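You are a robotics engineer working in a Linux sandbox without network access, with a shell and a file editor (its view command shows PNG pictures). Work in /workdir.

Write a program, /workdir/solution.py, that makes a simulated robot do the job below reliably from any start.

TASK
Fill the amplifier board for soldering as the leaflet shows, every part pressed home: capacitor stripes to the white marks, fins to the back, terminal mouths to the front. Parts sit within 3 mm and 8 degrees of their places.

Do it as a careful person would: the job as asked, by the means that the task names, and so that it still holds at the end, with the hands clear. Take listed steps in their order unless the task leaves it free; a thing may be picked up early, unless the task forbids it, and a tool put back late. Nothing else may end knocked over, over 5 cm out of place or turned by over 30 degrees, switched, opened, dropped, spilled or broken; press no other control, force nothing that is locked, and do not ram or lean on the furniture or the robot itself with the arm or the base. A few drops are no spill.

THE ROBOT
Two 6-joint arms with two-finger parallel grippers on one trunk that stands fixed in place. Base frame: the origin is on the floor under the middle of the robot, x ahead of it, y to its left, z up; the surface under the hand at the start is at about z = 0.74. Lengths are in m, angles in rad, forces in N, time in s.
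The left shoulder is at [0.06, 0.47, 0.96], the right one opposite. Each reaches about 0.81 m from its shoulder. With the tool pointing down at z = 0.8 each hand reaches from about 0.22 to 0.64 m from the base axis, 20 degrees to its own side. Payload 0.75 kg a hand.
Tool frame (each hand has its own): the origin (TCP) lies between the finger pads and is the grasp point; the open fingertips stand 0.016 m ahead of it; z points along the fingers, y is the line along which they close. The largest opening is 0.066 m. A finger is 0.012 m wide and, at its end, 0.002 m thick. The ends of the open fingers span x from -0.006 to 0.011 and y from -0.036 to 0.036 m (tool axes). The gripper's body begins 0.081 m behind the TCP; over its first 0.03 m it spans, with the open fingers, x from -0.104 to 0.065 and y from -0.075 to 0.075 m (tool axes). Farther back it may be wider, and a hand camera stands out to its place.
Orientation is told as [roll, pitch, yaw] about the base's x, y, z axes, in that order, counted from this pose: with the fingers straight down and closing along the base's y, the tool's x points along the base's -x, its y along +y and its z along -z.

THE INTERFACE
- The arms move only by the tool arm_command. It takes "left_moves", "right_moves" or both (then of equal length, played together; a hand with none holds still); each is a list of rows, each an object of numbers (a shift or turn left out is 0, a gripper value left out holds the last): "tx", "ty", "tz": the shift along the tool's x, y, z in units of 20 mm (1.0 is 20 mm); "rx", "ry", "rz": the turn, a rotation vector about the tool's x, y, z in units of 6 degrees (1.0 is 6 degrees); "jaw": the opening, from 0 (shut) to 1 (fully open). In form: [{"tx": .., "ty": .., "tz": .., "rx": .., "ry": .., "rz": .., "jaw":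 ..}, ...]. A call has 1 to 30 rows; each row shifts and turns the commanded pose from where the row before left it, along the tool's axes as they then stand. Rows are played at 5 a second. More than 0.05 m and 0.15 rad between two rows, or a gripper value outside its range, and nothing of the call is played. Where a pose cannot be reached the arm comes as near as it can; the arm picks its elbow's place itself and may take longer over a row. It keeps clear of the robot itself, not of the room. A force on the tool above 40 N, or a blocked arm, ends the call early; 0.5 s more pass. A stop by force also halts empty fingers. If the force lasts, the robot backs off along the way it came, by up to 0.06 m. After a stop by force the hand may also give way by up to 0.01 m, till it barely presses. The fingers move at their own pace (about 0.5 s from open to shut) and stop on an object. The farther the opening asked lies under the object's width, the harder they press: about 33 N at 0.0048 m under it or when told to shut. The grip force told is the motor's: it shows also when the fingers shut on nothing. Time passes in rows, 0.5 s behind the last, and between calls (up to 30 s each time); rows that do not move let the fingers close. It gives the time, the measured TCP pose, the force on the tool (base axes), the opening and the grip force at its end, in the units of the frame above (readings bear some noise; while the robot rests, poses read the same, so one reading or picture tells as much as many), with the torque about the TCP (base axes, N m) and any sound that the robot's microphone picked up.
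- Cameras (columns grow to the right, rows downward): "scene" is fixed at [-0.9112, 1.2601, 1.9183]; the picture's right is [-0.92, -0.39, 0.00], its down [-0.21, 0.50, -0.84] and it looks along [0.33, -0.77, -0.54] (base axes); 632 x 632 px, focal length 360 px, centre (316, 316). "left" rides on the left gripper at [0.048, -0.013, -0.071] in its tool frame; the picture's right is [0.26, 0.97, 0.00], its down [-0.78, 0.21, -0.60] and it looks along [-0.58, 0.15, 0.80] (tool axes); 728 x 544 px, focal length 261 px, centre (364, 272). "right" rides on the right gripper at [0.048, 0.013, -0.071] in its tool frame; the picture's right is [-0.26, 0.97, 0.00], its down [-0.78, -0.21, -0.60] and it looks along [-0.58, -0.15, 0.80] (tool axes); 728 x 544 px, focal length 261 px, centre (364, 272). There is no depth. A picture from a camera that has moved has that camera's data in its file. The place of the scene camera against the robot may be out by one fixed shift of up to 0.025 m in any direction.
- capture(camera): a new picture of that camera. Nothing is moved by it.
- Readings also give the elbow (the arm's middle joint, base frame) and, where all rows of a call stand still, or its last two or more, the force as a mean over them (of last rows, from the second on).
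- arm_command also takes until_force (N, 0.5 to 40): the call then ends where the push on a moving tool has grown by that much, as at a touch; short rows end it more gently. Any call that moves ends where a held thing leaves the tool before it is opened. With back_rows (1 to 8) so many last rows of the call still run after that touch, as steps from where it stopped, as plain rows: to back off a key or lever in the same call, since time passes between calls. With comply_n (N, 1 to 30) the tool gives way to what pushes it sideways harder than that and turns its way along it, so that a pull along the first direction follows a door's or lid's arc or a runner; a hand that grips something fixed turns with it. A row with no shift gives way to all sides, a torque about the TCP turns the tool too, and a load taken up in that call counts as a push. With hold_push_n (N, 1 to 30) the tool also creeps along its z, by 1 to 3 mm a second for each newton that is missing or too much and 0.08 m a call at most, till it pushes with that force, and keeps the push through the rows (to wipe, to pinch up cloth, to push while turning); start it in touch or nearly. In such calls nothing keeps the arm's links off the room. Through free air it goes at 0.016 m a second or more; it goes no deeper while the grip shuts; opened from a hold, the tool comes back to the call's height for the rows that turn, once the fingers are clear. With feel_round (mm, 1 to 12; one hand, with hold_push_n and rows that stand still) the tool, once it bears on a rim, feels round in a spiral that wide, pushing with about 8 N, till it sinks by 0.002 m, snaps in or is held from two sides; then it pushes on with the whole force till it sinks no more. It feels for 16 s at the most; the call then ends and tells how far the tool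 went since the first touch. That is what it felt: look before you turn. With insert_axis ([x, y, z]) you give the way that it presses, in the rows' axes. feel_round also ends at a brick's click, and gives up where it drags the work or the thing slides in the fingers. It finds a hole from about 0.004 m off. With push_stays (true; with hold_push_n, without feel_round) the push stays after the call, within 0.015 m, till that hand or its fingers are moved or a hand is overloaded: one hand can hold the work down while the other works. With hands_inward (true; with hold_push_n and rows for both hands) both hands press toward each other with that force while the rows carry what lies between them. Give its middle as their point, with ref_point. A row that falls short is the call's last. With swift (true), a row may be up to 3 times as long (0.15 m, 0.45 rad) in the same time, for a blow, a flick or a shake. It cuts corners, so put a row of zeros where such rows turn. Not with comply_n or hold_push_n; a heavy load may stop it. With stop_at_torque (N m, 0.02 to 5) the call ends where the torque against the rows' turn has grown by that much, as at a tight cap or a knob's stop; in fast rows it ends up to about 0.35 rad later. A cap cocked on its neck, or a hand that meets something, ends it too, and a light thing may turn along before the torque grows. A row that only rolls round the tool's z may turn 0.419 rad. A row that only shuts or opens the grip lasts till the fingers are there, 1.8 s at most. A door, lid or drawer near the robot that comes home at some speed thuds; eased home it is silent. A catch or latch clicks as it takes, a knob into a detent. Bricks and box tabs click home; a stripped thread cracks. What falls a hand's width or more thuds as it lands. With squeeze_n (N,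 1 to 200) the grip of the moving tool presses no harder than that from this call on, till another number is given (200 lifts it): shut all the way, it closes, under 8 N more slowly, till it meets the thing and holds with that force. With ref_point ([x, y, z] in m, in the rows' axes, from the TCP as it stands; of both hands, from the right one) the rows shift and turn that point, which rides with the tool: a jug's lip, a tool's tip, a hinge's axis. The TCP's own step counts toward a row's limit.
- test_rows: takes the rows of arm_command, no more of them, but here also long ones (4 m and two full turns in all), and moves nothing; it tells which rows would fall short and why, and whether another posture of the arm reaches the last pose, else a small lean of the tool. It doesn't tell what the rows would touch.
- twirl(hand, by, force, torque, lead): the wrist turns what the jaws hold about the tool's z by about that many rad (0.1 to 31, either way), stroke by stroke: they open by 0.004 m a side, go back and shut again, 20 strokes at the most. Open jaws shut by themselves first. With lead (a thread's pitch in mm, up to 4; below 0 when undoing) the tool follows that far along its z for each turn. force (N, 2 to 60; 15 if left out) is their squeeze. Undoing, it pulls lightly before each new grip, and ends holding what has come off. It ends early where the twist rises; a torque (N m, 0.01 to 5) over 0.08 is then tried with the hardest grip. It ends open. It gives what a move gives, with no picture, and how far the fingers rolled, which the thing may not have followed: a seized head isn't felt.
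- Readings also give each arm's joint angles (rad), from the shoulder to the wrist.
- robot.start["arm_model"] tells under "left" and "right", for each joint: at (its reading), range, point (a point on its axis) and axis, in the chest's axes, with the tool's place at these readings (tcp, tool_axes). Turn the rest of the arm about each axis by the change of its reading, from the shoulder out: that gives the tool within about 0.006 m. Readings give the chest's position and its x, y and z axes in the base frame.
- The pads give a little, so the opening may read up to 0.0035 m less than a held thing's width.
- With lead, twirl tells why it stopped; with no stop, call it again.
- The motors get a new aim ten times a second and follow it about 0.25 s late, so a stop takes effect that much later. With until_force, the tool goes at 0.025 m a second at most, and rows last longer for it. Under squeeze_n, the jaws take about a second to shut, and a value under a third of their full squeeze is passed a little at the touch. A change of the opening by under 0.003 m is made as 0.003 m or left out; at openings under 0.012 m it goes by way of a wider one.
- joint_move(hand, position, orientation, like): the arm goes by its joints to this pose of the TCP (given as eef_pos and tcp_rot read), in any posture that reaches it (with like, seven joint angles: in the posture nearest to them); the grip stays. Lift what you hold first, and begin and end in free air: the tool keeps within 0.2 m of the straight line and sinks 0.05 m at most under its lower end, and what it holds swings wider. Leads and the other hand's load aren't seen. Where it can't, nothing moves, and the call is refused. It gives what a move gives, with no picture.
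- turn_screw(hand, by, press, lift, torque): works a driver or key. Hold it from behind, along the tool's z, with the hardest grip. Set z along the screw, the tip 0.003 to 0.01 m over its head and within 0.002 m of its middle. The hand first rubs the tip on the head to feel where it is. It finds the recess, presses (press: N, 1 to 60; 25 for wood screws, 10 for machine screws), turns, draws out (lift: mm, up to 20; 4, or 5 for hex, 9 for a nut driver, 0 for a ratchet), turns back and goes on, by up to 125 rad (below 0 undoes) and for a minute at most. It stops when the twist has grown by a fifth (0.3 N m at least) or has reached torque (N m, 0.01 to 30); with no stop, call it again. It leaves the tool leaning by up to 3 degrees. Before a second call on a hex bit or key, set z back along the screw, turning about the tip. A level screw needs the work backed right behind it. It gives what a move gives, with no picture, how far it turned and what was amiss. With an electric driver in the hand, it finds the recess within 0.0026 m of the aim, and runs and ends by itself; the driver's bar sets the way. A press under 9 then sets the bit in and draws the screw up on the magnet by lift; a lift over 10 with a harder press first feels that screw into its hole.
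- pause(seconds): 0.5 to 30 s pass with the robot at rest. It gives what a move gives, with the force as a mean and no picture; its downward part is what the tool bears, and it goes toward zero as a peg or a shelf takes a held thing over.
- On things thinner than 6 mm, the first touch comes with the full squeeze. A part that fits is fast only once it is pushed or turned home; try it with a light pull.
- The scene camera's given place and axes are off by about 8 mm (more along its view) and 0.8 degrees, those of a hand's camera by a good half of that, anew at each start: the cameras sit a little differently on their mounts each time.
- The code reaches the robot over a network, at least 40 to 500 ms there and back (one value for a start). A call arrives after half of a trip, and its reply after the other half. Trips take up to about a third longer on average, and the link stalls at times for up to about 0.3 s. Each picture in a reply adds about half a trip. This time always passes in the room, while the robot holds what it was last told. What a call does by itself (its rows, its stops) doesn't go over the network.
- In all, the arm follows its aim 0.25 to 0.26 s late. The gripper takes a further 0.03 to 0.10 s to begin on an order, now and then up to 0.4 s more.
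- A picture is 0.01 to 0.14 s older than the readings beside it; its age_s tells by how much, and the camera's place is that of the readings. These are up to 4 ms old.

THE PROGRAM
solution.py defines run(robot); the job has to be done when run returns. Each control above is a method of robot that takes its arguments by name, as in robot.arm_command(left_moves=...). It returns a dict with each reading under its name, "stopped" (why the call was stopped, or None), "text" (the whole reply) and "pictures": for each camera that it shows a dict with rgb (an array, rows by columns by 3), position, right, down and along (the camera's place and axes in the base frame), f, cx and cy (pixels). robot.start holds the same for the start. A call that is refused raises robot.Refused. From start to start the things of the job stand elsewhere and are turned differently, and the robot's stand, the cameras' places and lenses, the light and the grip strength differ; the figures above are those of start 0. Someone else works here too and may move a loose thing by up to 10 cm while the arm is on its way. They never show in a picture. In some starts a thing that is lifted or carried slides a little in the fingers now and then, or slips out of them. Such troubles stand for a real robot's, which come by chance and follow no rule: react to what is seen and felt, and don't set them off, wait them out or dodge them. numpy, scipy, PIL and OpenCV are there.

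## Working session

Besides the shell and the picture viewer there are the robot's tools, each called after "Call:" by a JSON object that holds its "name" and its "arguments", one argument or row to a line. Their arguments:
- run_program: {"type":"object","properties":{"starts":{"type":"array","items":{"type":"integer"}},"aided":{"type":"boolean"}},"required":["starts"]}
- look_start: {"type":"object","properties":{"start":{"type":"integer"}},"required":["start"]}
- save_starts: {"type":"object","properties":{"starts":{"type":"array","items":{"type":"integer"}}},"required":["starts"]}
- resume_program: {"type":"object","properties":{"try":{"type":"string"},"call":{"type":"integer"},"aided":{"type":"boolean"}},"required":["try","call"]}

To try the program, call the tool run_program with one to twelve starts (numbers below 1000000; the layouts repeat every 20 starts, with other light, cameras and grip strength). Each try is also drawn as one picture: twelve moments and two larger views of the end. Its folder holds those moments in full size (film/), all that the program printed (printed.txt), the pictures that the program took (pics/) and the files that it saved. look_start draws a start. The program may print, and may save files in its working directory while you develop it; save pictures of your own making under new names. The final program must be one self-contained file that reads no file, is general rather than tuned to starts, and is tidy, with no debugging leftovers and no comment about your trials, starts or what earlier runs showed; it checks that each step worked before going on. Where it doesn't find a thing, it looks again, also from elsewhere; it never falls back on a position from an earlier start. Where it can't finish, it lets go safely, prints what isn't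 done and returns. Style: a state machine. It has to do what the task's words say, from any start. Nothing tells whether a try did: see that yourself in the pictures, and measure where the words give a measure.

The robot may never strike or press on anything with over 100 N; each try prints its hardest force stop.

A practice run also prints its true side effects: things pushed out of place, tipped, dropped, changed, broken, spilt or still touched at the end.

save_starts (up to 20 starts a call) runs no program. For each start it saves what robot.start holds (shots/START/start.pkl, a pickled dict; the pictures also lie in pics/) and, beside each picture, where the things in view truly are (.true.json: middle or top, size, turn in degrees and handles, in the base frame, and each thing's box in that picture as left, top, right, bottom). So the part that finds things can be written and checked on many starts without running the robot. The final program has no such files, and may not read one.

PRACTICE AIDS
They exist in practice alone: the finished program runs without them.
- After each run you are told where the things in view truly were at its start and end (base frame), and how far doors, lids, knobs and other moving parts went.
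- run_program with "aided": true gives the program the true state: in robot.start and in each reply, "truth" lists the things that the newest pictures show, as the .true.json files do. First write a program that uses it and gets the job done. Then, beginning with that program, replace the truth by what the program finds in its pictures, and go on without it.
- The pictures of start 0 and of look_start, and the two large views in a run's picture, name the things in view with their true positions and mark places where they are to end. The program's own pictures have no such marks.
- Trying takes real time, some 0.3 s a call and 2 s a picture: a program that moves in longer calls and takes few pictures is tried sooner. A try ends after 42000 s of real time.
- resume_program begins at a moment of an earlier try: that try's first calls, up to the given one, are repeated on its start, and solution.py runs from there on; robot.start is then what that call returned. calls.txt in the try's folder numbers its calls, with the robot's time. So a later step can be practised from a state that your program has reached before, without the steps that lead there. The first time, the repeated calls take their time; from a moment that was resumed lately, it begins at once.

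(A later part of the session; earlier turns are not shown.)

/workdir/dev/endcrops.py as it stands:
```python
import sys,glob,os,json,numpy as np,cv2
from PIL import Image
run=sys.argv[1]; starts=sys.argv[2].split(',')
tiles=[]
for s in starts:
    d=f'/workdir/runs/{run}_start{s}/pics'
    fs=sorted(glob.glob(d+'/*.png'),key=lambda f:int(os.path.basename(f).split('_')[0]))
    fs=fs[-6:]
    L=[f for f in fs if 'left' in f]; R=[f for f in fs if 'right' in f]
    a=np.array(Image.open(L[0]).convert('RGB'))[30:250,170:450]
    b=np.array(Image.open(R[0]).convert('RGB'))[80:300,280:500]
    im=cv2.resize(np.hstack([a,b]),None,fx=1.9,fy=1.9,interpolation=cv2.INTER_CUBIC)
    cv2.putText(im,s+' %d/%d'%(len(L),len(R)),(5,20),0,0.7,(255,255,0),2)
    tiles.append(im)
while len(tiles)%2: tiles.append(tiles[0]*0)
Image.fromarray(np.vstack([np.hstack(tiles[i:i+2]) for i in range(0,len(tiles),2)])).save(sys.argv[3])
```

View /tmp/m1.png

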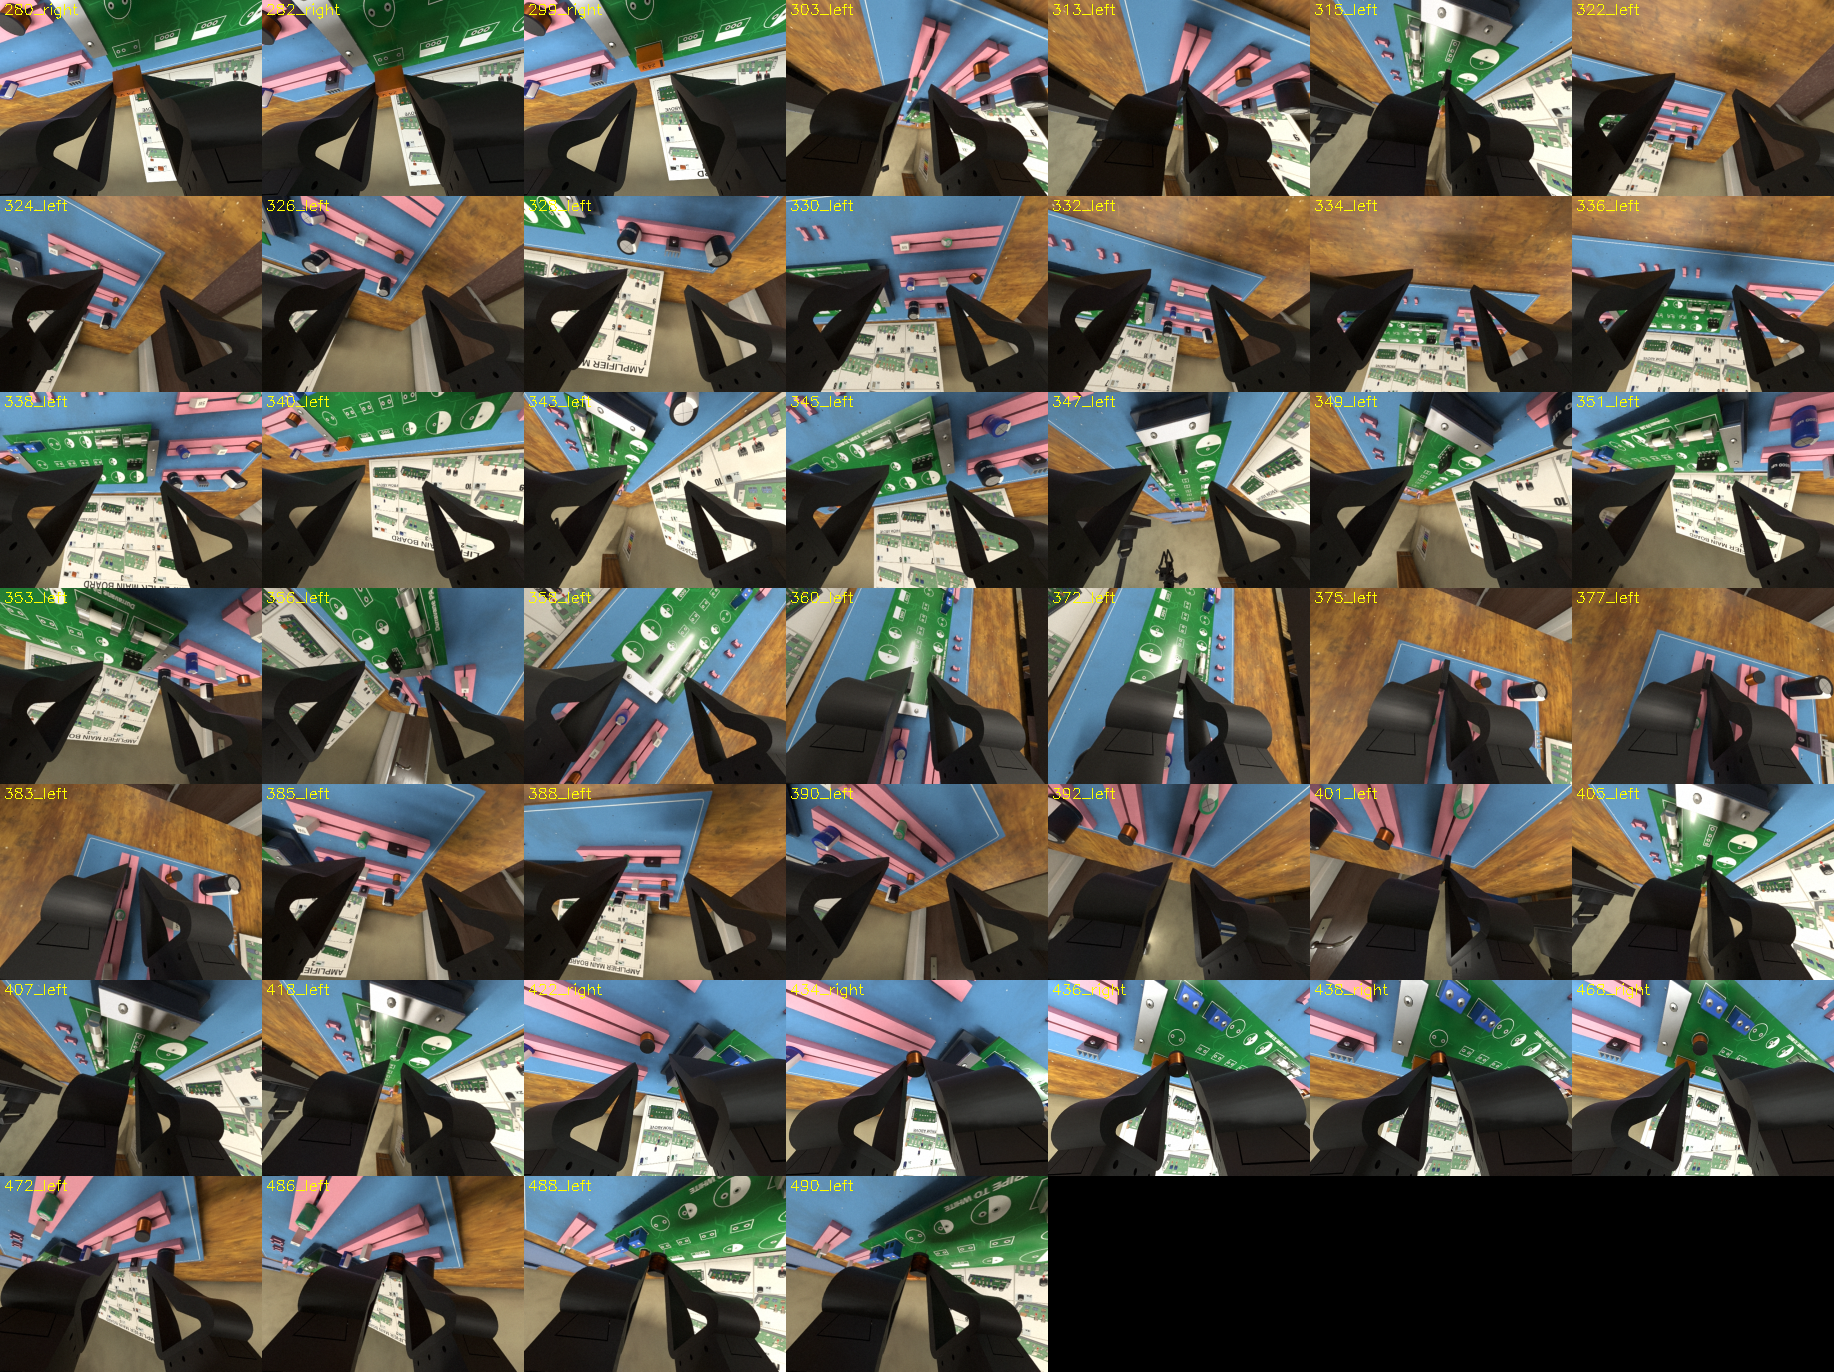

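View /tmp/m2.png

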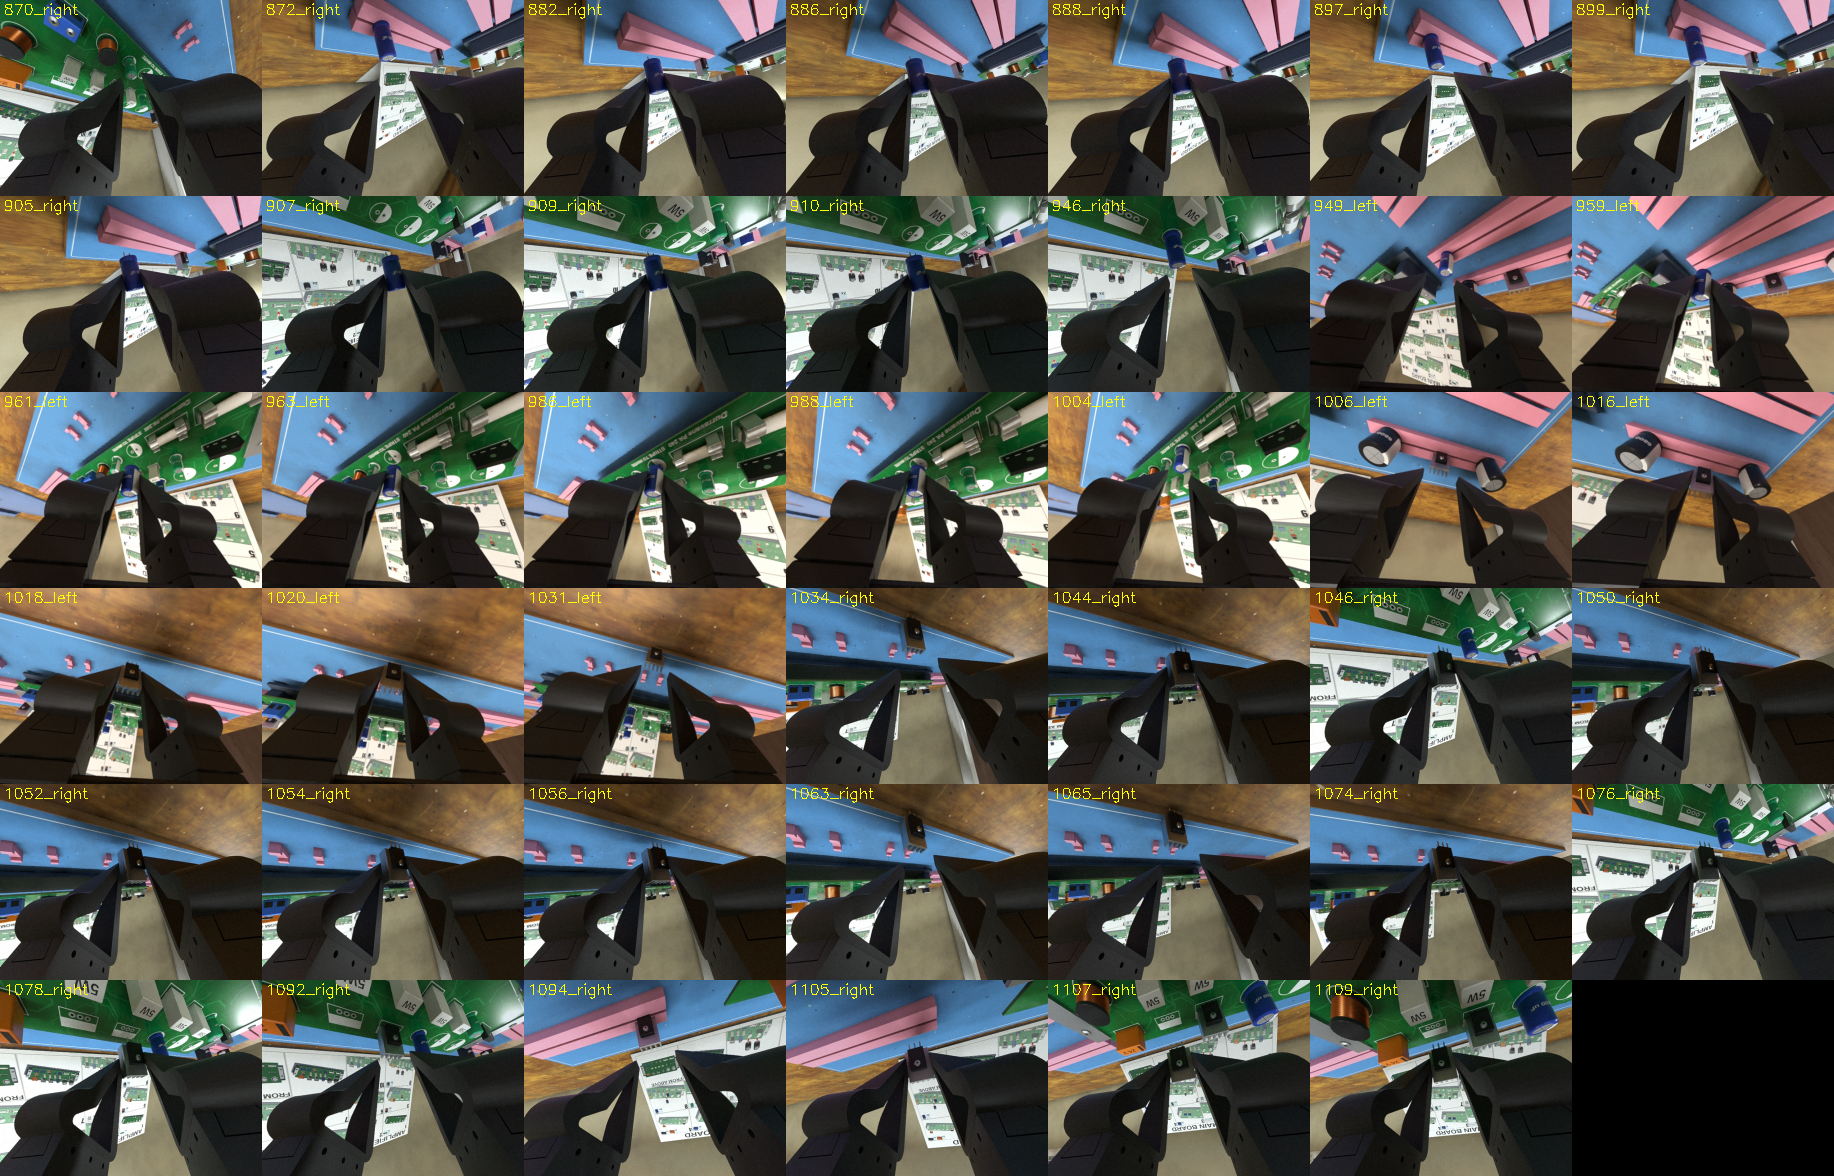

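Call:
{"name": "run_program", "arguments": {
  "starts": [412,413,414,415,416,417,419,524,528,529,533,536]
}}

```text
start 412: the program ran to its end; ended at 1834 s after 1098 calls; force stops 0; side effects: none; picture: runs/038_start412/film.png
truly, at the start (base frame, m): big capacitor middle [0.64, 0.21, 0.782], turned -90.0 degrees; big capacitor middle [0.64, 0.35, 0.782], turned 90.0 degrees; medium capacitor middle [0.565, 0.21, 0.777], turned -90.0 degrees; medium capacitor middle [0.64, -0.35, 0.777], turned -90.0 degrees; slim capacitor middle [0.49, 0.28, 0.773], turned 90.0 degrees; cement resistor middle [0.49, 0.21, 0.774], turned -90.0 degrees; cement resistor middle [0.565, 0.28, 0.774], turned -90.0 degrees; copper coil middle [0.565, -0.21, 0.772], turned -90.0 degrees; finned transistor middle [0.645, 0.28, 0.777], turned -90.0 degrees; finned transistor middle [0.645, -0.21, 0.777], turned -90.0 degrees; speaker relay middle [0.64, -0.28, 0.774], turned 90.0 degrees; terminal block middle [0.49, -0.21, 0.771], turned -90.0 degrees; terminal block middle [0.565, -0.28, 0.771], turned 90.0 degrees; cartridge fuse middle [0.459, 0.045, 0.764], turned -90.0 degrees; cartridge fuse middle [0.459, -0.045, 0.764], turned -90.0 degrees; bare amplifier board middle [0.575, 0.0, 0.779], turned -90.0 degrees
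truly, at the end (base frame, m): big capacitor middle [0.614, 0.068, 0.81], turned -91.0 degrees; big capacitor middle [0.616, 0.115, 0.81], turned -91.0 degrees; medium capacitor middle [0.528, 0.021, 0.805], turned -91.0 degrees; medium capacitor middle [0.614, 0.025, 0.805], turned -91.0 degrees; slim capacitor middle [0.571, 0.065, 0.801], turned -91.0 degrees; slim capacitor middle [0.528, -0.012, 0.801], turned -91.0 degrees; cement resistor middle [0.571, 0.0, 0.802], turned -91.0 degrees; cement resistor middle [0.571, 0.031, 0.802], turned -91.0 degrees; cement resistor middle [0.57, -0.032, 0.802], turned -91.0 degrees; cement resistor middle [0.57, -0.063, 0.802], turned -91.0 degrees; copper coil middle [0.527, -0.044, 0.799], turned -91.0 degrees; copper coil middle [0.57, -0.106, 0.799], turned -91.0 degrees; finned transistor middle [0.617, -0.018, 0.804], turned -91.0 degrees; finned transistor middle [0.617, -0.062, 0.805], turned -91.0 degrees; speaker relay middle [0.613, -0.11, 0.801], turned -91.0 degrees; bridge rectifier middle [0.572, 0.113, 0.799], turned -91.0 degrees
grasp: the medium capacitor is held so that the hand has no room at its seat
insert: the transistor is held so that the hand has no room at its seat
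All parts are pressed home.

start 413: the program ran to its end; ended at 1945 s after 1571 calls; force stops 0; side effects: none; picture: runs/038_start413/film.png
truly, at the start (base frame, m): big capacitor middle [0.64, 0.21, 0.782], turned -90.0 degrees; big capacitor middle [0.64, 0.35, 0.782], turned 90.0 degrees; medium capacitor middle [0.565, 0.21, 0.777], turned -90.0 degrees; medium capacitor middle [0.64, -0.35, 0.777], turned -90.0 degrees; slim capacitor middle [0.49, 0.28, 0.773], turned 90.0 degrees; cement resistor middle [0.49, 0.21, 0.774], turned -90.0 degrees; cement resistor middle [0.565, 0.28, 0.774], turned -90.0 degrees; copper coil middle [0.565, 0.35, 0.772], turned -90.0 degrees; copper coil middle [0.565, -0.21, 0.772], turned -90.0 degrees; finned transistor middle [0.645, 0.28, 0.777], turned -90.0 degrees; finned transistor middle [0.645, -0.21, 0.777], turned -90.0 degrees; speaker relay middle [0.64, -0.28, 0.774], turned 90.0 degrees; bridge rectifier middle [0.49, 0.35, 0.772], turned -90.0 degrees; terminal block middle [0.49, -0.21, 0.771], turned -90.0 degrees; terminal block middle [0.565, -0.28, 0.771], turned 90.0 degrees; cartridge fuse middle [0.459, 0.045, 0.764], turned -90.0 degrees
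truly, at the end (base frame, m): big capacitor middle [0.614, 0.071, 0.81], turned -91.0 degrees; big capacitor middle [0.615, 0.118, 0.81], turned -91.0 degrees; medium capacitor middle [0.614, 0.028, 0.805], turned -91.0 degrees; medium capacitor middle [0.528, 0.024, 0.805], turned -91.0 degrees; slim capacitor middle [0.571, 0.068, 0.801], turned -91.0 degrees; slim capacitor middle [0.527, -0.009, 0.801], turned -91.0 degrees; cement resistor middle [0.57, 0.003, 0.802], turned -91.0 degrees; cement resistor middle [0.571, 0.034, 0.802], turned -91.0 degrees; cement resistor middle [0.57, -0.028, 0.802], turned -91.0 degrees; cement resistor middle [0.569, -0.059, 0.802], turned -91.0 degrees; copper coil middle [0.527, -0.04, 0.799], turned -91.0 degrees; copper coil middle [0.569, -0.102, 0.799], turned -91.0 degrees; finned transistor middle [0.616, -0.015, 0.805], turned -91.0 degrees; finned transistor middle [0.616, -0.058, 0.805], turned -91.0 degrees; speaker relay middle [0.612, -0.106, 0.801], turned -91.0 degrees; bridge rectifier middle [0.572, 0.116, 0.799], turned -91.0 degrees
push: the fuse isn't home
insert: a pose is out of reach
push: the fuse isn't home
push: the fuse isn't home
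set_down: the relay is held so that the hand has no room at its seat
push: the fuse isn't home
All parts are pressed home.

start 414: the program ran to its end; ended at 1154 s after 923 calls; force stops 0; side effects: none; picture: runs/038_start414/film.png
truly, at the start (base frame, m): big capacitor middle [0.64, 0.21, 0.782], turned -90.0 degrees; big capacitor middle [0.64, 0.35, 0.782], turned 90.0 degrees; medium capacitor middle [0.64, -0.35, 0.777], turned -90.0 degrees; cement resistor middle [0.565, 0.28, 0.774], turned -90.0 degrees; copper coil middle [0.565, 0.35, 0.772], turned -90.0 degrees; copper coil middle [0.565, -0.21, 0.772], turned -90.0 degrees; finned transistor middle [0.645, 0.28, 0.777], turned -90.0 degrees; finned transistor middle [0.645, -0.21, 0.777], turned -90.0 degrees; speaker relay middle [0.64, -0.28, 0.774], turned 90.0 degrees; bridge rectifier middle [0.49, 0.35, 0.772], turned -90.0 degrees; terminal block middle [0.49, -0.21, 0.771], turned -90.0 degrees; terminal block middle [0.565, -0.28, 0.771], turned 90.0 degrees; cartridge fuse middle [0.459, -0.045, 0.764], turned -90.0 degrees; bare amplifier board middle [0.575, 0.0, 0.779], turned -90.0 degrees; blue job board middle [0.565, 0.0, 0.752], turned -90.0 degrees
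truly, at the end (base frame, m): big capacitor middle [0.615, 0.066, 0.81], turned -90.0 degrees; big capacitor middle [0.616, 0.113, 0.81], turned -90.0 degrees; medium capacitor middle [0.529, 0.019, 0.805], turned -90.0 degrees; medium capacitor middle [0.615, 0.022, 0.805], turned -90.0 degrees; slim capacitor middle [0.572, 0.063, 0.801], turned -90.0 degrees; slim capacitor middle [0.529, -0.014, 0.801], turned -90.0 degrees; cement resistor middle [0.572, -0.002, 0.802], turned -90.0 degrees; cement resistor middle [0.572, 0.029, 0.802], turned -90.0 degrees; cement resistor middle [0.572, -0.034, 0.802], turned -90.0 degrees; cement resistor middle [0.572, -0.065, 0.802], turned -90.0 degrees; copper coil middle [0.529, -0.046, 0.799], turned -90.0 degrees; copper coil middle [0.571, -0.108, 0.799], turned -90.0 degrees; finned transistor middle [0.618, -0.02, 0.805], turned -90.0 degrees; finned transistor middle [0.618, -0.064, 0.805], turned -90.0 degrees; speaker relay middle [0.614, -0.112, 0.801], turned -90.0 degrees; bridge rectifier middle [0.573, 0.111, 0.799], turned -90.0 degrees
All parts are pressed home.

start 415: the program ran to its end; ended at 1507 s after 1100 calls; force stops 0; side effects: none; picture: runs/038_start415/film.png
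truly, at the start (base frame, m): big capacitor middle [0.64, 0.21, 0.782], turned -90.0 degrees; big capacitor middle [0.64, 0.35, 0.782], turned 90.0 degrees; medium capacitor middle [0.565, 0.21, 0.777], turned -90.0 degrees; medium capacitor middle [0.64, -0.35, 0.777], turned -90.0 degrees; slim capacitor middle [0.49, 0.28, 0.773], turned 90.0 degrees; cement resistor middle [0.49, 0.21, 0.774], turned -90.0 degrees; cement resistor middle [0.565, 0.28, 0.774], turned -90.0 degrees; cement resistor middle [0.49, -0.28, 0.774], turned -90.0 degrees; cement resistor middle [0.565, -0.35, 0.774], turned -90.0 degrees; copper coil middle [0.565, 0.35, 0.772], turned -90.0 degrees; copper coil middle [0.565, -0.21, 0.772], turned -90.0 degrees; finned transistor middle [0.645, 0.28, 0.777], turned -90.0 degrees; finned transistor middle [0.645, -0.21, 0.777], turned -90.0 degrees; speaker relay middle [0.64, -0.28, 0.774], turned 90.0 degrees; bridge rectifier middle [0.49, 0.35, 0.772], turned -90.0 degrees; terminal block middle [0.49, -0.21, 0.771], turned -90.0 degrees
truly, at the end (base frame, m): big capacitor middle [0.614, 0.068, 0.81], turned -90.0 degrees; big capacitor middle [0.614, 0.114, 0.81], turned -90.0 degrees; medium capacitor middle [0.614, 0.024, 0.805], turned -90.0 degrees; medium capacitor middle [0.528, 0.02, 0.805], turned -90.0 degrees; slim capacitor middle [0.571, 0.064, 0.801], turned -90.0 degrees; slim capacitor middle [0.528, -0.012, 0.801], turned -90.0 degrees; cement resistor middle [0.571, -0.001, 0.802], turned -90.0 degrees; cement resistor middle [0.571, 0.03, 0.802], turned -90.0 degrees; cement resistor middle [0.57, -0.064, 0.802], turned -90.0 degrees; cement resistor middle [0.571, -0.033, 0.802], turned -90.0 degrees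; copper coil middle [0.528, -0.044, 0.8], turned -90.0 degrees; finned transistor middle [0.617, -0.019, 0.805], turned -90.0 degrees; finned transistor middle [0.617, -0.063, 0.805], turned -90.0 degrees; speaker relay middle [0.613, -0.111, 0.801], turned -90.0 degrees; bridge rectifier middle [0.572, 0.112, 0.799], turned -90.0 degrees; terminal block middle [0.527, -0.08, 0.798], turned -90.0 degrees
insert: the transistor isn't seen between the fingers
All parts are pressed home.

start 416: the program ran to its end; ended at 1155 s after 918 calls; force stops 0; side effects: none; picture: runs/038_start416/film.png
truly, at the start (base frame, m): big capacitor middle [0.64, 0.21, 0.782], turned -90.0 degrees; big capacitor middle [0.64, 0.35, 0.782], turned 90.0 degrees; medium capacitor middle [0.565, 0.21, 0.777], turned -90.0 degrees; medium capacitor middle [0.64, -0.35, 0.777], turned -90.0 degrees; slim capacitor middle [0.49, 0.28, 0.773], turned 90.0 degrees; cement resistor middle [0.565, 0.28, 0.774], turned -90.0 degrees; finned transistor middle [0.645, 0.28, 0.777], turned -90.0 degrees; finned transistor middle [0.645, -0.21, 0.777], turned -90.0 degrees; bridge rectifier middle [0.49, 0.35, 0.772], turned -90.0 degrees; work shorts middle [0.428, -0.82, 0.743], its own corners (two of the hem, then the upper outer ends) [[0.19, -0.503, 0.746], [0.191, -1.137, 0.746], [0.67, -1.018, 0.747], [0.669, -0.625, 0.751]], the middle of its top edge [0.67, -0.82, 0.742], 100% lying open
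truly, at the end (base frame, m): big capacitor middle [0.616, 0.068, 0.81], turned -90.0 degrees; big capacitor middle [0.617, 0.114, 0.81], turned -90.0 degrees; medium capacitor middle [0.615, 0.025, 0.805], turned -90.0 degrees; medium capacitor middle [0.529, 0.02, 0.805], turned -90.0 degrees; slim capacitor middle [0.573, 0.064, 0.801], turned -90.0 degrees; slim capacitor middle [0.529, -0.013, 0.801], turned -90.0 degrees; cement resistor middle [0.572, -0.001, 0.802], turned -90.0 degrees; cement resistor middle [0.572, 0.031, 0.802], turned -90.0 degrees; cement resistor middle [0.572, -0.032, 0.802], turned -90.0 degrees; cement resistor middle [0.572, -0.063, 0.801], turned -90.0 degrees; copper coil middle [0.529, -0.044, 0.799], turned -90.0 degrees; copper coil middle [0.572, -0.106, 0.799], turned -90.0 degrees; finned transistor middle [0.618, -0.062, 0.805], turned -90.0 degrees; finned transistor middle [0.619, -0.018, 0.805], turned -90.0 degrees; speaker relay middle [0.615, -0.11, 0.801], turned -90.0 degrees; bridge rectifier middle [0.573, 0.113, 0.799], turned -90.0 degrees
grasp: the transistor is held so that the hand has no room at its seat
All parts are pressed home.

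start 417: the program ran to its end; ended at 1312 s after 1058 calls; force stops 0; side effects: none; picture: runs/038_start417/film.png
truly, at the start (base frame, m): big capacitor middle [0.64, 0.21, 0.782], turned -90.0 degrees; big capacitor middle [0.64, 0.35, 0.782], turned 90.0 degrees; medium capacitor middle [0.565, 0.21, 0.777], turned -90.0 degrees; medium capacitor middle [0.64, -0.35, 0.777], turned -90.0 degrees; slim capacitor middle [0.49, 0.28, 0.773], turned 90.0 degrees; slim capacitor middle [0.49, -0.35, 0.773], turned -90.0 degrees; cement resistor middle [0.49, 0.21, 0.774], turned -90.0 degrees; cement resistor middle [0.565, 0.28, 0.774], turned -90.0 degrees; cement resistor middle [0.49, -0.28, 0.774], turned -90.0 degrees; cement resistor middle [0.565, -0.35, 0.774], turned -90.0 degrees; copper coil middle [0.565, 0.35, 0.772], turned -90.0 degrees; copper coil middle [0.565, -0.21, 0.772], turned -90.0 degrees; finned transistor middle [0.645, 0.28, 0.777], turned -90.0 degrees; finned transistor middle [0.645, -0.21, 0.777], turned -90.0 degrees; speaker relay middle [0.64, -0.28, 0.774], turned 90.0 degrees; bridge rectifier middle [0.49, 0.35, 0.772], turned -90.0 degrees
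truly, at the end (base frame, m): big capacitor middle [0.615, 0.067, 0.81], turned -90.0 degrees; big capacitor middle [0.615, 0.115, 0.81], turned -90.0 degrees; medium capacitor middle [0.528, 0.021, 0.804], turned -90.0 degrees; medium capacitor middle [0.614, 0.024, 0.805], turned -90.0 degrees; slim capacitor middle [0.572, 0.064, 0.801], turned -90.0 degrees; slim capacitor middle [0.528, -0.013, 0.801], turned -90.0 degrees; cement resistor middle [0.571, -0.001, 0.802], turned -90.0 degrees; cement resistor middle [0.571, 0.03, 0.802], turned -90.0 degrees; cement resistor middle [0.571, -0.032, 0.802], turned -90.0 degrees; copper coil middle [0.528, -0.044, 0.8], turned -90.0 degrees; finned transistor middle [0.617, -0.018, 0.805], turned -90.0 degrees; finned transistor middle [0.617, -0.062, 0.804], turned -90.0 degrees; bridge rectifier middle [0.572, 0.113, 0.799], turned -90.0 degrees; terminal block middle [0.528, -0.08, 0.798], turned -90.0 degrees; terminal block middle [0.527, -0.114, 0.798], turned -90.0 degrees; cartridge fuse middle [0.529, 0.116, 0.801], turned -90.0 degrees
carry: the transistor isn't seen between the fingers
grasp: the transistor is held so that the hand has no room at its seat
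All parts are pressed home.

start 419: the program ran to its end; ended at 1200 s after 983 calls; force stops 0; side effects: none; picture: runs/038_start419/film.png
truly, at the start (base frame, m): big capacitor middle [0.64, 0.21, 0.782], turned -90.0 degrees; big capacitor middle [0.64, 0.35, 0.782], turned 90.0 degrees; medium capacitor middle [0.565, 0.21, 0.777], turned -90.0 degrees; medium capacitor middle [0.64, -0.35, 0.777], turned -90.0 degrees; slim capacitor middle [0.49, 0.28, 0.773], turned 90.0 degrees; slim capacitor middle [0.49, -0.35, 0.773], turned -90.0 degrees; cement resistor middle [0.49, 0.21, 0.774], turned -90.0 degrees; cement resistor middle [0.565, 0.28, 0.774], turned -90.0 degrees; copper coil middle [0.565, 0.35, 0.772], turned -90.0 degrees; copper coil middle [0.565, -0.21, 0.772], turned -90.0 degrees; finned transistor middle [0.645, 0.28, 0.777], turned -90.0 degrees; finned transistor middle [0.645, -0.21, 0.777], turned -90.0 degrees; speaker relay middle [0.64, -0.28, 0.774], turned 90.0 degrees; bridge rectifier middle [0.49, 0.35, 0.772], turned -90.0 degrees; terminal block middle [0.49, -0.21, 0.771], turned -90.0 degrees; terminal block middle [0.565, -0.28, 0.771], turned 90.0 degrees
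truly, at the end (base frame, m): big capacitor middle [0.616, 0.066, 0.81], turned -90.0 degrees; big capacitor middle [0.616, 0.114, 0.81], turned -90.0 degrees; medium capacitor middle [0.616, 0.024, 0.805], turned -90.0 degrees; medium capacitor middle [0.53, 0.02, 0.805], turned -90.0 degrees; slim capacitor middle [0.573, 0.063, 0.801], turned -90.0 degrees; slim capacitor middle [0.53, -0.014, 0.801], turned -90.0 degrees; cement resistor middle [0.573, -0.002, 0.802], turned -90.0 degrees; cement resistor middle [0.573, 0.029, 0.802], turned -90.0 degrees; cement resistor middle [0.573, -0.033, 0.802], turned -90.0 degrees; cement resistor middle [0.573, -0.064, 0.802], turned -90.0 degrees; copper coil middle [0.53, -0.045, 0.799], turned -90.0 degrees; copper coil middle [0.572, -0.107, 0.799], turned -90.0 degrees; finned transistor middle [0.619, -0.019, 0.805], turned -90.0 degrees; finned transistor middle [0.619, -0.063, 0.805], turned -90.0 degrees; bridge rectifier middle [0.573, 0.111, 0.799], turned -90.0 degrees; terminal block middle [0.529, -0.081, 0.798], turned -90.0 degrees
All parts are pressed home.

start 524: the program ran to its end; ended at 1676 s after 996 calls; force stops 0; side effects: none; picture: runs/038_start524/film.png
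truly, at the start (base frame, m): big capacitor middle [0.64, 0.21, 0.782], turned -90.0 degrees; big capacitor middle [0.64, 0.35, 0.782], turned 90.0 degrees; medium capacitor middle [0.565, 0.21, 0.777], turned -90.0 degrees; medium capacitor middle [0.64, -0.35, 0.777], turned -90.0 degrees; slim capacitor middle [0.49, 0.28, 0.773], turned 90.0 degrees; slim capacitor middle [0.49, -0.35, 0.773], turned -90.0 degrees; cement resistor middle [0.49, 0.21, 0.774], turned -90.0 degrees; cement resistor middle [0.565, 0.28, 0.774], turned -90.0 degrees; cement resistor middle [0.49, -0.28, 0.774], turned -90.0 degrees; copper coil middle [0.565, 0.35, 0.772], turned -90.0 degrees; copper coil middle [0.565, -0.21, 0.772], turned -90.0 degrees; finned transistor middle [0.645, 0.28, 0.777], turned -90.0 degrees; finned transistor middle [0.645, -0.21, 0.777], turned -90.0 degrees; speaker relay middle [0.64, -0.28, 0.774], turned 90.0 degrees; terminal block middle [0.49, -0.21, 0.771], turned -90.0 degrees; terminal block middle [0.565, -0.28, 0.771], turned 90.0 degrees
truly, at the end (base frame, m): big capacitor middle [0.615, 0.067, 0.81], turned -90.0 degrees; big capacitor middle [0.616, 0.114, 0.81], turned -90.0 degrees; medium capacitor middle [0.615, 0.024, 0.805], turned -90.0 degrees; medium capacitor middle [0.529, 0.019, 0.805], turned -90.0 degrees; slim capacitor middle [0.572, 0.063, 0.801], turned -90.0 degrees; slim capacitor middle [0.529, -0.014, 0.801], turned -90.0 degrees; cement resistor middle [0.572, -0.002, 0.802], turned -90.0 degrees; cement resistor middle [0.572, 0.029, 0.802], turned -90.0 degrees; cement resistor middle [0.571, -0.064, 0.802], turned -90.0 degrees; cement resistor middle [0.572, -0.033, 0.802], turned -90.0 degrees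; copper coil middle [0.529, -0.045, 0.8], turned -90.0 degrees; copper coil middle [0.571, -0.107, 0.799], turned -90.0 degrees; finned transistor middle [0.618, -0.019, 0.804], turned -90.0 degrees; finned transistor middle [0.618, -0.063, 0.805], turned -90.0 degrees; bridge rectifier middle [0.572, 0.111, 0.799], turned -90.0 degrees; terminal block middle [0.528, -0.081, 0.799], turned -90.0 degrees
insert: the resistor is held so that the hand has no room at its seat
All parts are pressed home.

start 528: the program ran to its end; ended at 1393 s after 1078 calls; force stops 0; side effects: none; picture: runs/038_start528/film.png
truly, at the start (base frame, m): big capacitor middle [0.64, 0.21, 0.782], turned -90.0 degrees; big capacitor middle [0.64, 0.35, 0.782], turned 90.0 degrees; medium capacitor middle [0.565, 0.21, 0.777], turned -90.0 degrees; medium capacitor middle [0.64, -0.35, 0.777], turned -90.0 degrees; slim capacitor middle [0.49, 0.28, 0.773], turned 90.0 degrees; cement resistor middle [0.49, 0.21, 0.774], turned -90.0 degrees; cement resistor middle [0.565, 0.28, 0.774], turned -90.0 degrees; cement resistor middle [0.49, -0.28, 0.774], turned -90.0 degrees; cement resistor middle [0.565, -0.35, 0.774], turned -90.0 degrees; copper coil middle [0.565, 0.35, 0.772], turned -90.0 degrees; copper coil middle [0.565, -0.21, 0.772], turned -90.0 degrees; finned transistor middle [0.645, 0.28, 0.777], turned -90.0 degrees; finned transistor middle [0.645, -0.21, 0.777], turned -90.0 degrees; speaker relay middle [0.64, -0.28, 0.774], turned 90.0 degrees; bridge rectifier middle [0.49, 0.35, 0.772], turned -90.0 degrees; terminal block middle [0.49, -0.21, 0.771], turned -90.0 degrees
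truly, at the end (base frame, m): big capacitor middle [0.614, 0.066, 0.81], turned -91.0 degrees; big capacitor middle [0.615, 0.112, 0.811], turned -91.0 degrees; medium capacitor middle [0.528, 0.019, 0.805], turned -91.0 degrees; medium capacitor middle [0.614, 0.022, 0.805], turned -91.0 degrees; slim capacitor middle [0.571, 0.061, 0.801], turned -91.0 degrees; slim capacitor middle [0.527, -0.014, 0.801], turned -91.0 degrees; cement resistor middle [0.57, -0.003, 0.802], turned -91.0 degrees; cement resistor middle [0.571, 0.028, 0.802], turned -91.0 degrees; cement resistor middle [0.57, -0.034, 0.802], turned -91.0 degrees; copper coil middle [0.527, -0.046, 0.799], turned -91.0 degrees; finned transistor middle [0.617, -0.02, 0.805], turned -91.0 degrees; finned transistor middle [0.616, -0.065, 0.805], turned -91.0 degrees; bridge rectifier middle [0.572, 0.11, 0.799], turned -91.0 degrees; terminal block middle [0.527, -0.082, 0.798], turned -91.0 degrees; terminal block middle [0.526, -0.116, 0.798], turned -91.0 degrees; cartridge fuse middle [0.529, 0.114, 0.801], turned -91.0 degrees
All parts are pressed home.

start 529: the program ran to its end; ended at 1260 s after 882 calls; force stops 0; side effects: none; picture: runs/038_start529/film.png
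truly, at the start (base frame, m): big capacitor middle [0.64, 0.21, 0.782], turned -90.0 degrees; big capacitor middle [0.64, 0.35, 0.782], turned 90.0 degrees; medium capacitor middle [0.565, 0.21, 0.777], turned -90.0 degrees; medium capacitor middle [0.64, -0.35, 0.777], turned -90.0 degrees; slim capacitor middle [0.49, 0.28, 0.773], turned 90.0 degrees; slim capacitor middle [0.49, -0.35, 0.773], turned -90.0 degrees; cement resistor middle [0.49, 0.21, 0.774], turned -90.0 degrees; cement resistor middle [0.565, 0.28, 0.774], turned -90.0 degrees; copper coil middle [0.565, 0.35, 0.772], turned -90.0 degrees; copper coil middle [0.565, -0.21, 0.772], turned -90.0 degrees; finned transistor middle [0.645, 0.28, 0.777], turned -90.0 degrees; finned transistor middle [0.645, -0.21, 0.777], turned -90.0 degrees; speaker relay middle [0.64, -0.28, 0.774], turned 90.0 degrees; bridge rectifier middle [0.49, 0.35, 0.772], turned -90.0 degrees; terminal block middle [0.49, -0.21, 0.771], turned -90.0 degrees; terminal block middle [0.565, -0.28, 0.771], turned 90.0 degrees
truly, at the end (base frame, m): big capacitor middle [0.612, 0.069, 0.81], turned -91.0 degrees; big capacitor middle [0.613, 0.116, 0.81], turned -91.0 degrees; medium capacitor middle [0.612, 0.027, 0.805], turned -91.0 degrees; medium capacitor middle [0.526, 0.022, 0.805], turned -91.0 degrees; slim capacitor middle [0.569, 0.066, 0.801], turned -91.0 degrees; slim capacitor middle [0.525, -0.011, 0.801], turned -91.0 degrees; cement resistor middle [0.569, 0.032, 0.802], turned -91.0 degrees; cement resistor middle [0.568, 0.001, 0.802], turned -91.0 degrees; cement resistor middle [0.568, -0.031, 0.802], turned -91.0 degrees; copper coil middle [0.525, -0.043, 0.799], turned -91.0 degrees; copper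 coil middle [0.567, -0.105, 0.799], turned -91.0 degrees; finned transistor middle [0.615, -0.017, 0.805], turned -91.0 degrees; finned transistor middle [0.614, -0.061, 0.805], turned -91.0 degrees; speaker relay middle [0.61, -0.109, 0.801], turned -91.0 degrees; bridge rectifier middle [0.57, 0.113, 0.8], turned -91.0 degrees; terminal block middle [0.525, -0.078, 0.798], turned -91.0 degrees
All parts are pressed home.

start 533: the program ran to its end; ended at 1607 s after 1260 calls; force stops 0; side effects: none; picture: runs/038_start533/film.png
truly, at the start (base frame, m): big capacitor middle [0.64, 0.21, 0.782], turned -90.0 degrees; big capacitor middle [0.64, 0.35, 0.782], turned 90.0 degrees; medium capacitor middle [0.565, 0.21, 0.777], turned -90.0 degrees; medium capacitor middle [0.64, -0.35, 0.777], turned -90.0 degrees; slim capacitor middle [0.49, 0.28, 0.773], turned 90.0 degrees; cement resistor middle [0.49, 0.21, 0.774], turned -90.0 degrees; cement resistor middle [0.565, 0.28, 0.774], turned -90.0 degrees; cement resistor middle [0.49, -0.28, 0.774], turned -90.0 degrees; copper coil middle [0.565, 0.35, 0.772], turned -90.0 degrees; copper coil middle [0.565, -0.21, 0.772], turned -90.0 degrees; finned transistor middle [0.645, 0.28, 0.777], turned -90.0 degrees; finned transistor middle [0.645, -0.21, 0.777], turned -90.0 degrees; speaker relay middle [0.64, -0.28, 0.774], turned 90.0 degrees; bridge rectifier middle [0.49, 0.35, 0.772], turned -90.0 degrees; terminal block middle [0.49, -0.21, 0.771], turned -90.0 degrees; terminal block middle [0.565, -0.28, 0.771], turned 90.0 degrees
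truly, at the end (base frame, m): big capacitor middle [0.614, 0.066, 0.81], turned -91.0 degrees; big capacitor middle [0.615, 0.113, 0.81], turned -91.0 degrees; medium capacitor middle [0.614, 0.023, 0.805], turned -91.0 degrees; medium capacitor middle [0.528, 0.019, 0.805], turned -91.0 degrees; slim capacitor middle [0.571, 0.063, 0.801], turned -91.0 degrees; slim capacitor middle [0.528, -0.014, 0.801], turned -91.0 degrees; cement resistor middle [0.571, -0.002, 0.802], turned -91.0 degrees; cement resistor middle [0.571, 0.029, 0.802], turned -91.0 degrees; cement resistor middle [0.57, -0.034, 0.802], turned -91.0 degrees; cement resistor middle [0.57, -0.065, 0.802], turned -91.0 degrees; copper coil middle [0.527, -0.046, 0.799], turned -91.0 degrees; copper coil middle [0.57, -0.108, 0.799], turned -91.0 degrees; finned transistor middle [0.617, -0.064, 0.805], turned -91.0 degrees; finned transistor middle [0.617, -0.02, 0.805], turned -91.0 degrees; speaker relay middle [0.613, -0.112, 0.801], turned -91.0 degrees; bridge rectifier middle [0.572, 0.111, 0.799], turned -91.0 degrees
grasp: the fingers don't get down to the transistor
grasp: the transistor is held so that the hand has no room at its seat
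insert: the transistor is held so that the hand has no room at its seat
insert: the transistor isn't seen between the fingers
grasp: the fingers don't hold the transistor as planned
All parts are pressed home.

start 536: the program ran to its end; ended at 1148 s after 949 calls; force stops 0; side effects: none; picture: runs/038_start536/film.png
truly, at the start (base frame, m): big capacitor middle [0.64, 0.21, 0.782], turned -90.0 degrees; big capacitor middle [0.64, 0.35, 0.782], turned 90.0 degrees; medium capacitor middle [0.565, 0.21, 0.777], turned -90.0 degrees; medium capacitor middle [0.64, -0.35, 0.777], turned -90.0 degrees; slim capacitor middle [0.49, 0.28, 0.773], turned 90.0 degrees; cement resistor middle [0.49, 0.21, 0.774], turned -90.0 degrees; cement resistor middle [0.565, 0.28, 0.774], turned -90.0 degrees; cement resistor middle [0.49, -0.28, 0.774], turned -90.0 degrees; cement resistor middle [0.565, -0.35, 0.774], turned -90.0 degrees; copper coil middle [0.565, 0.35, 0.772], turned -90.0 degrees; copper coil middle [0.565, -0.21, 0.772], turned -90.0 degrees; finned transistor middle [0.645, 0.28, 0.777], turned -90.0 degrees; finned transistor middle [0.645, -0.21, 0.777], turned -90.0 degrees; speaker relay middle [0.64, -0.28, 0.774], turned 90.0 degrees; bridge rectifier middle [0.49, 0.35, 0.772], turned -90.0 degrees; terminal block middle [0.49, -0.21, 0.771], turned -90.0 degrees
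truly, at the end (base frame, m): big capacitor middle [0.615, 0.066, 0.81], turned -90.0 degrees; big capacitor middle [0.616, 0.113, 0.81], turned -90.0 degrees; medium capacitor middle [0.529, 0.019, 0.805], turned -90.0 degrees; medium capacitor middle [0.615, 0.022, 0.805], turned -90.0 degrees; slim capacitor middle [0.572, 0.063, 0.801], turned -90.0 degrees; slim capacitor middle [0.529, -0.015, 0.801], turned -90.0 degrees; cement resistor middle [0.572, -0.003, 0.802], turned -90.0 degrees; cement resistor middle [0.572, 0.029, 0.802], turned -90.0 degrees; cement resistor middle [0.572, -0.034, 0.802], turned -90.0 degrees; cement resistor middle [0.572, -0.065, 0.802], turned -90.0 degrees; copper coil middle [0.529, -0.046, 0.799], turned -90.0 degrees; copper coil middle [0.572, -0.108, 0.799], turned -90.0 degrees; finned transistor middle [0.618, -0.02, 0.805], turned -90.0 degrees; finned transistor middle [0.618, -0.064, 0.805], turned -90.0 degrees; bridge rectifier middle [0.572, 0.111, 0.799], turned -90.0 degrees; terminal block middle [0.529, -0.082, 0.798], turned -90.0 degrees
All parts are pressed home.
```

```bash
cd /workdir/dev; cmp ../solution.py old/solution_run037.py && echo same; ls ../runs/038_start413; ls ../runs/038_start413/pics | wc -l; cat ../runs/038_start413/printed.txt; ./py endcrops.py 038 412,413,414,415,416,417 /tmp/m1.png; ./py endcrops.py 038 419,524,528,529,533,536 /tmp/m2.png
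```

```text
same
calls.txt
film
film.png
pics
printed.txt
solution.py
498
push: the fuse isn't home
insert: a pose is out of reach
push: the fuse isn't home
push: the fuse isn't home
set_down: the relay is held so that the hand has no room at its seat
push: the fuse isn't home
All parts are pressed home.
```

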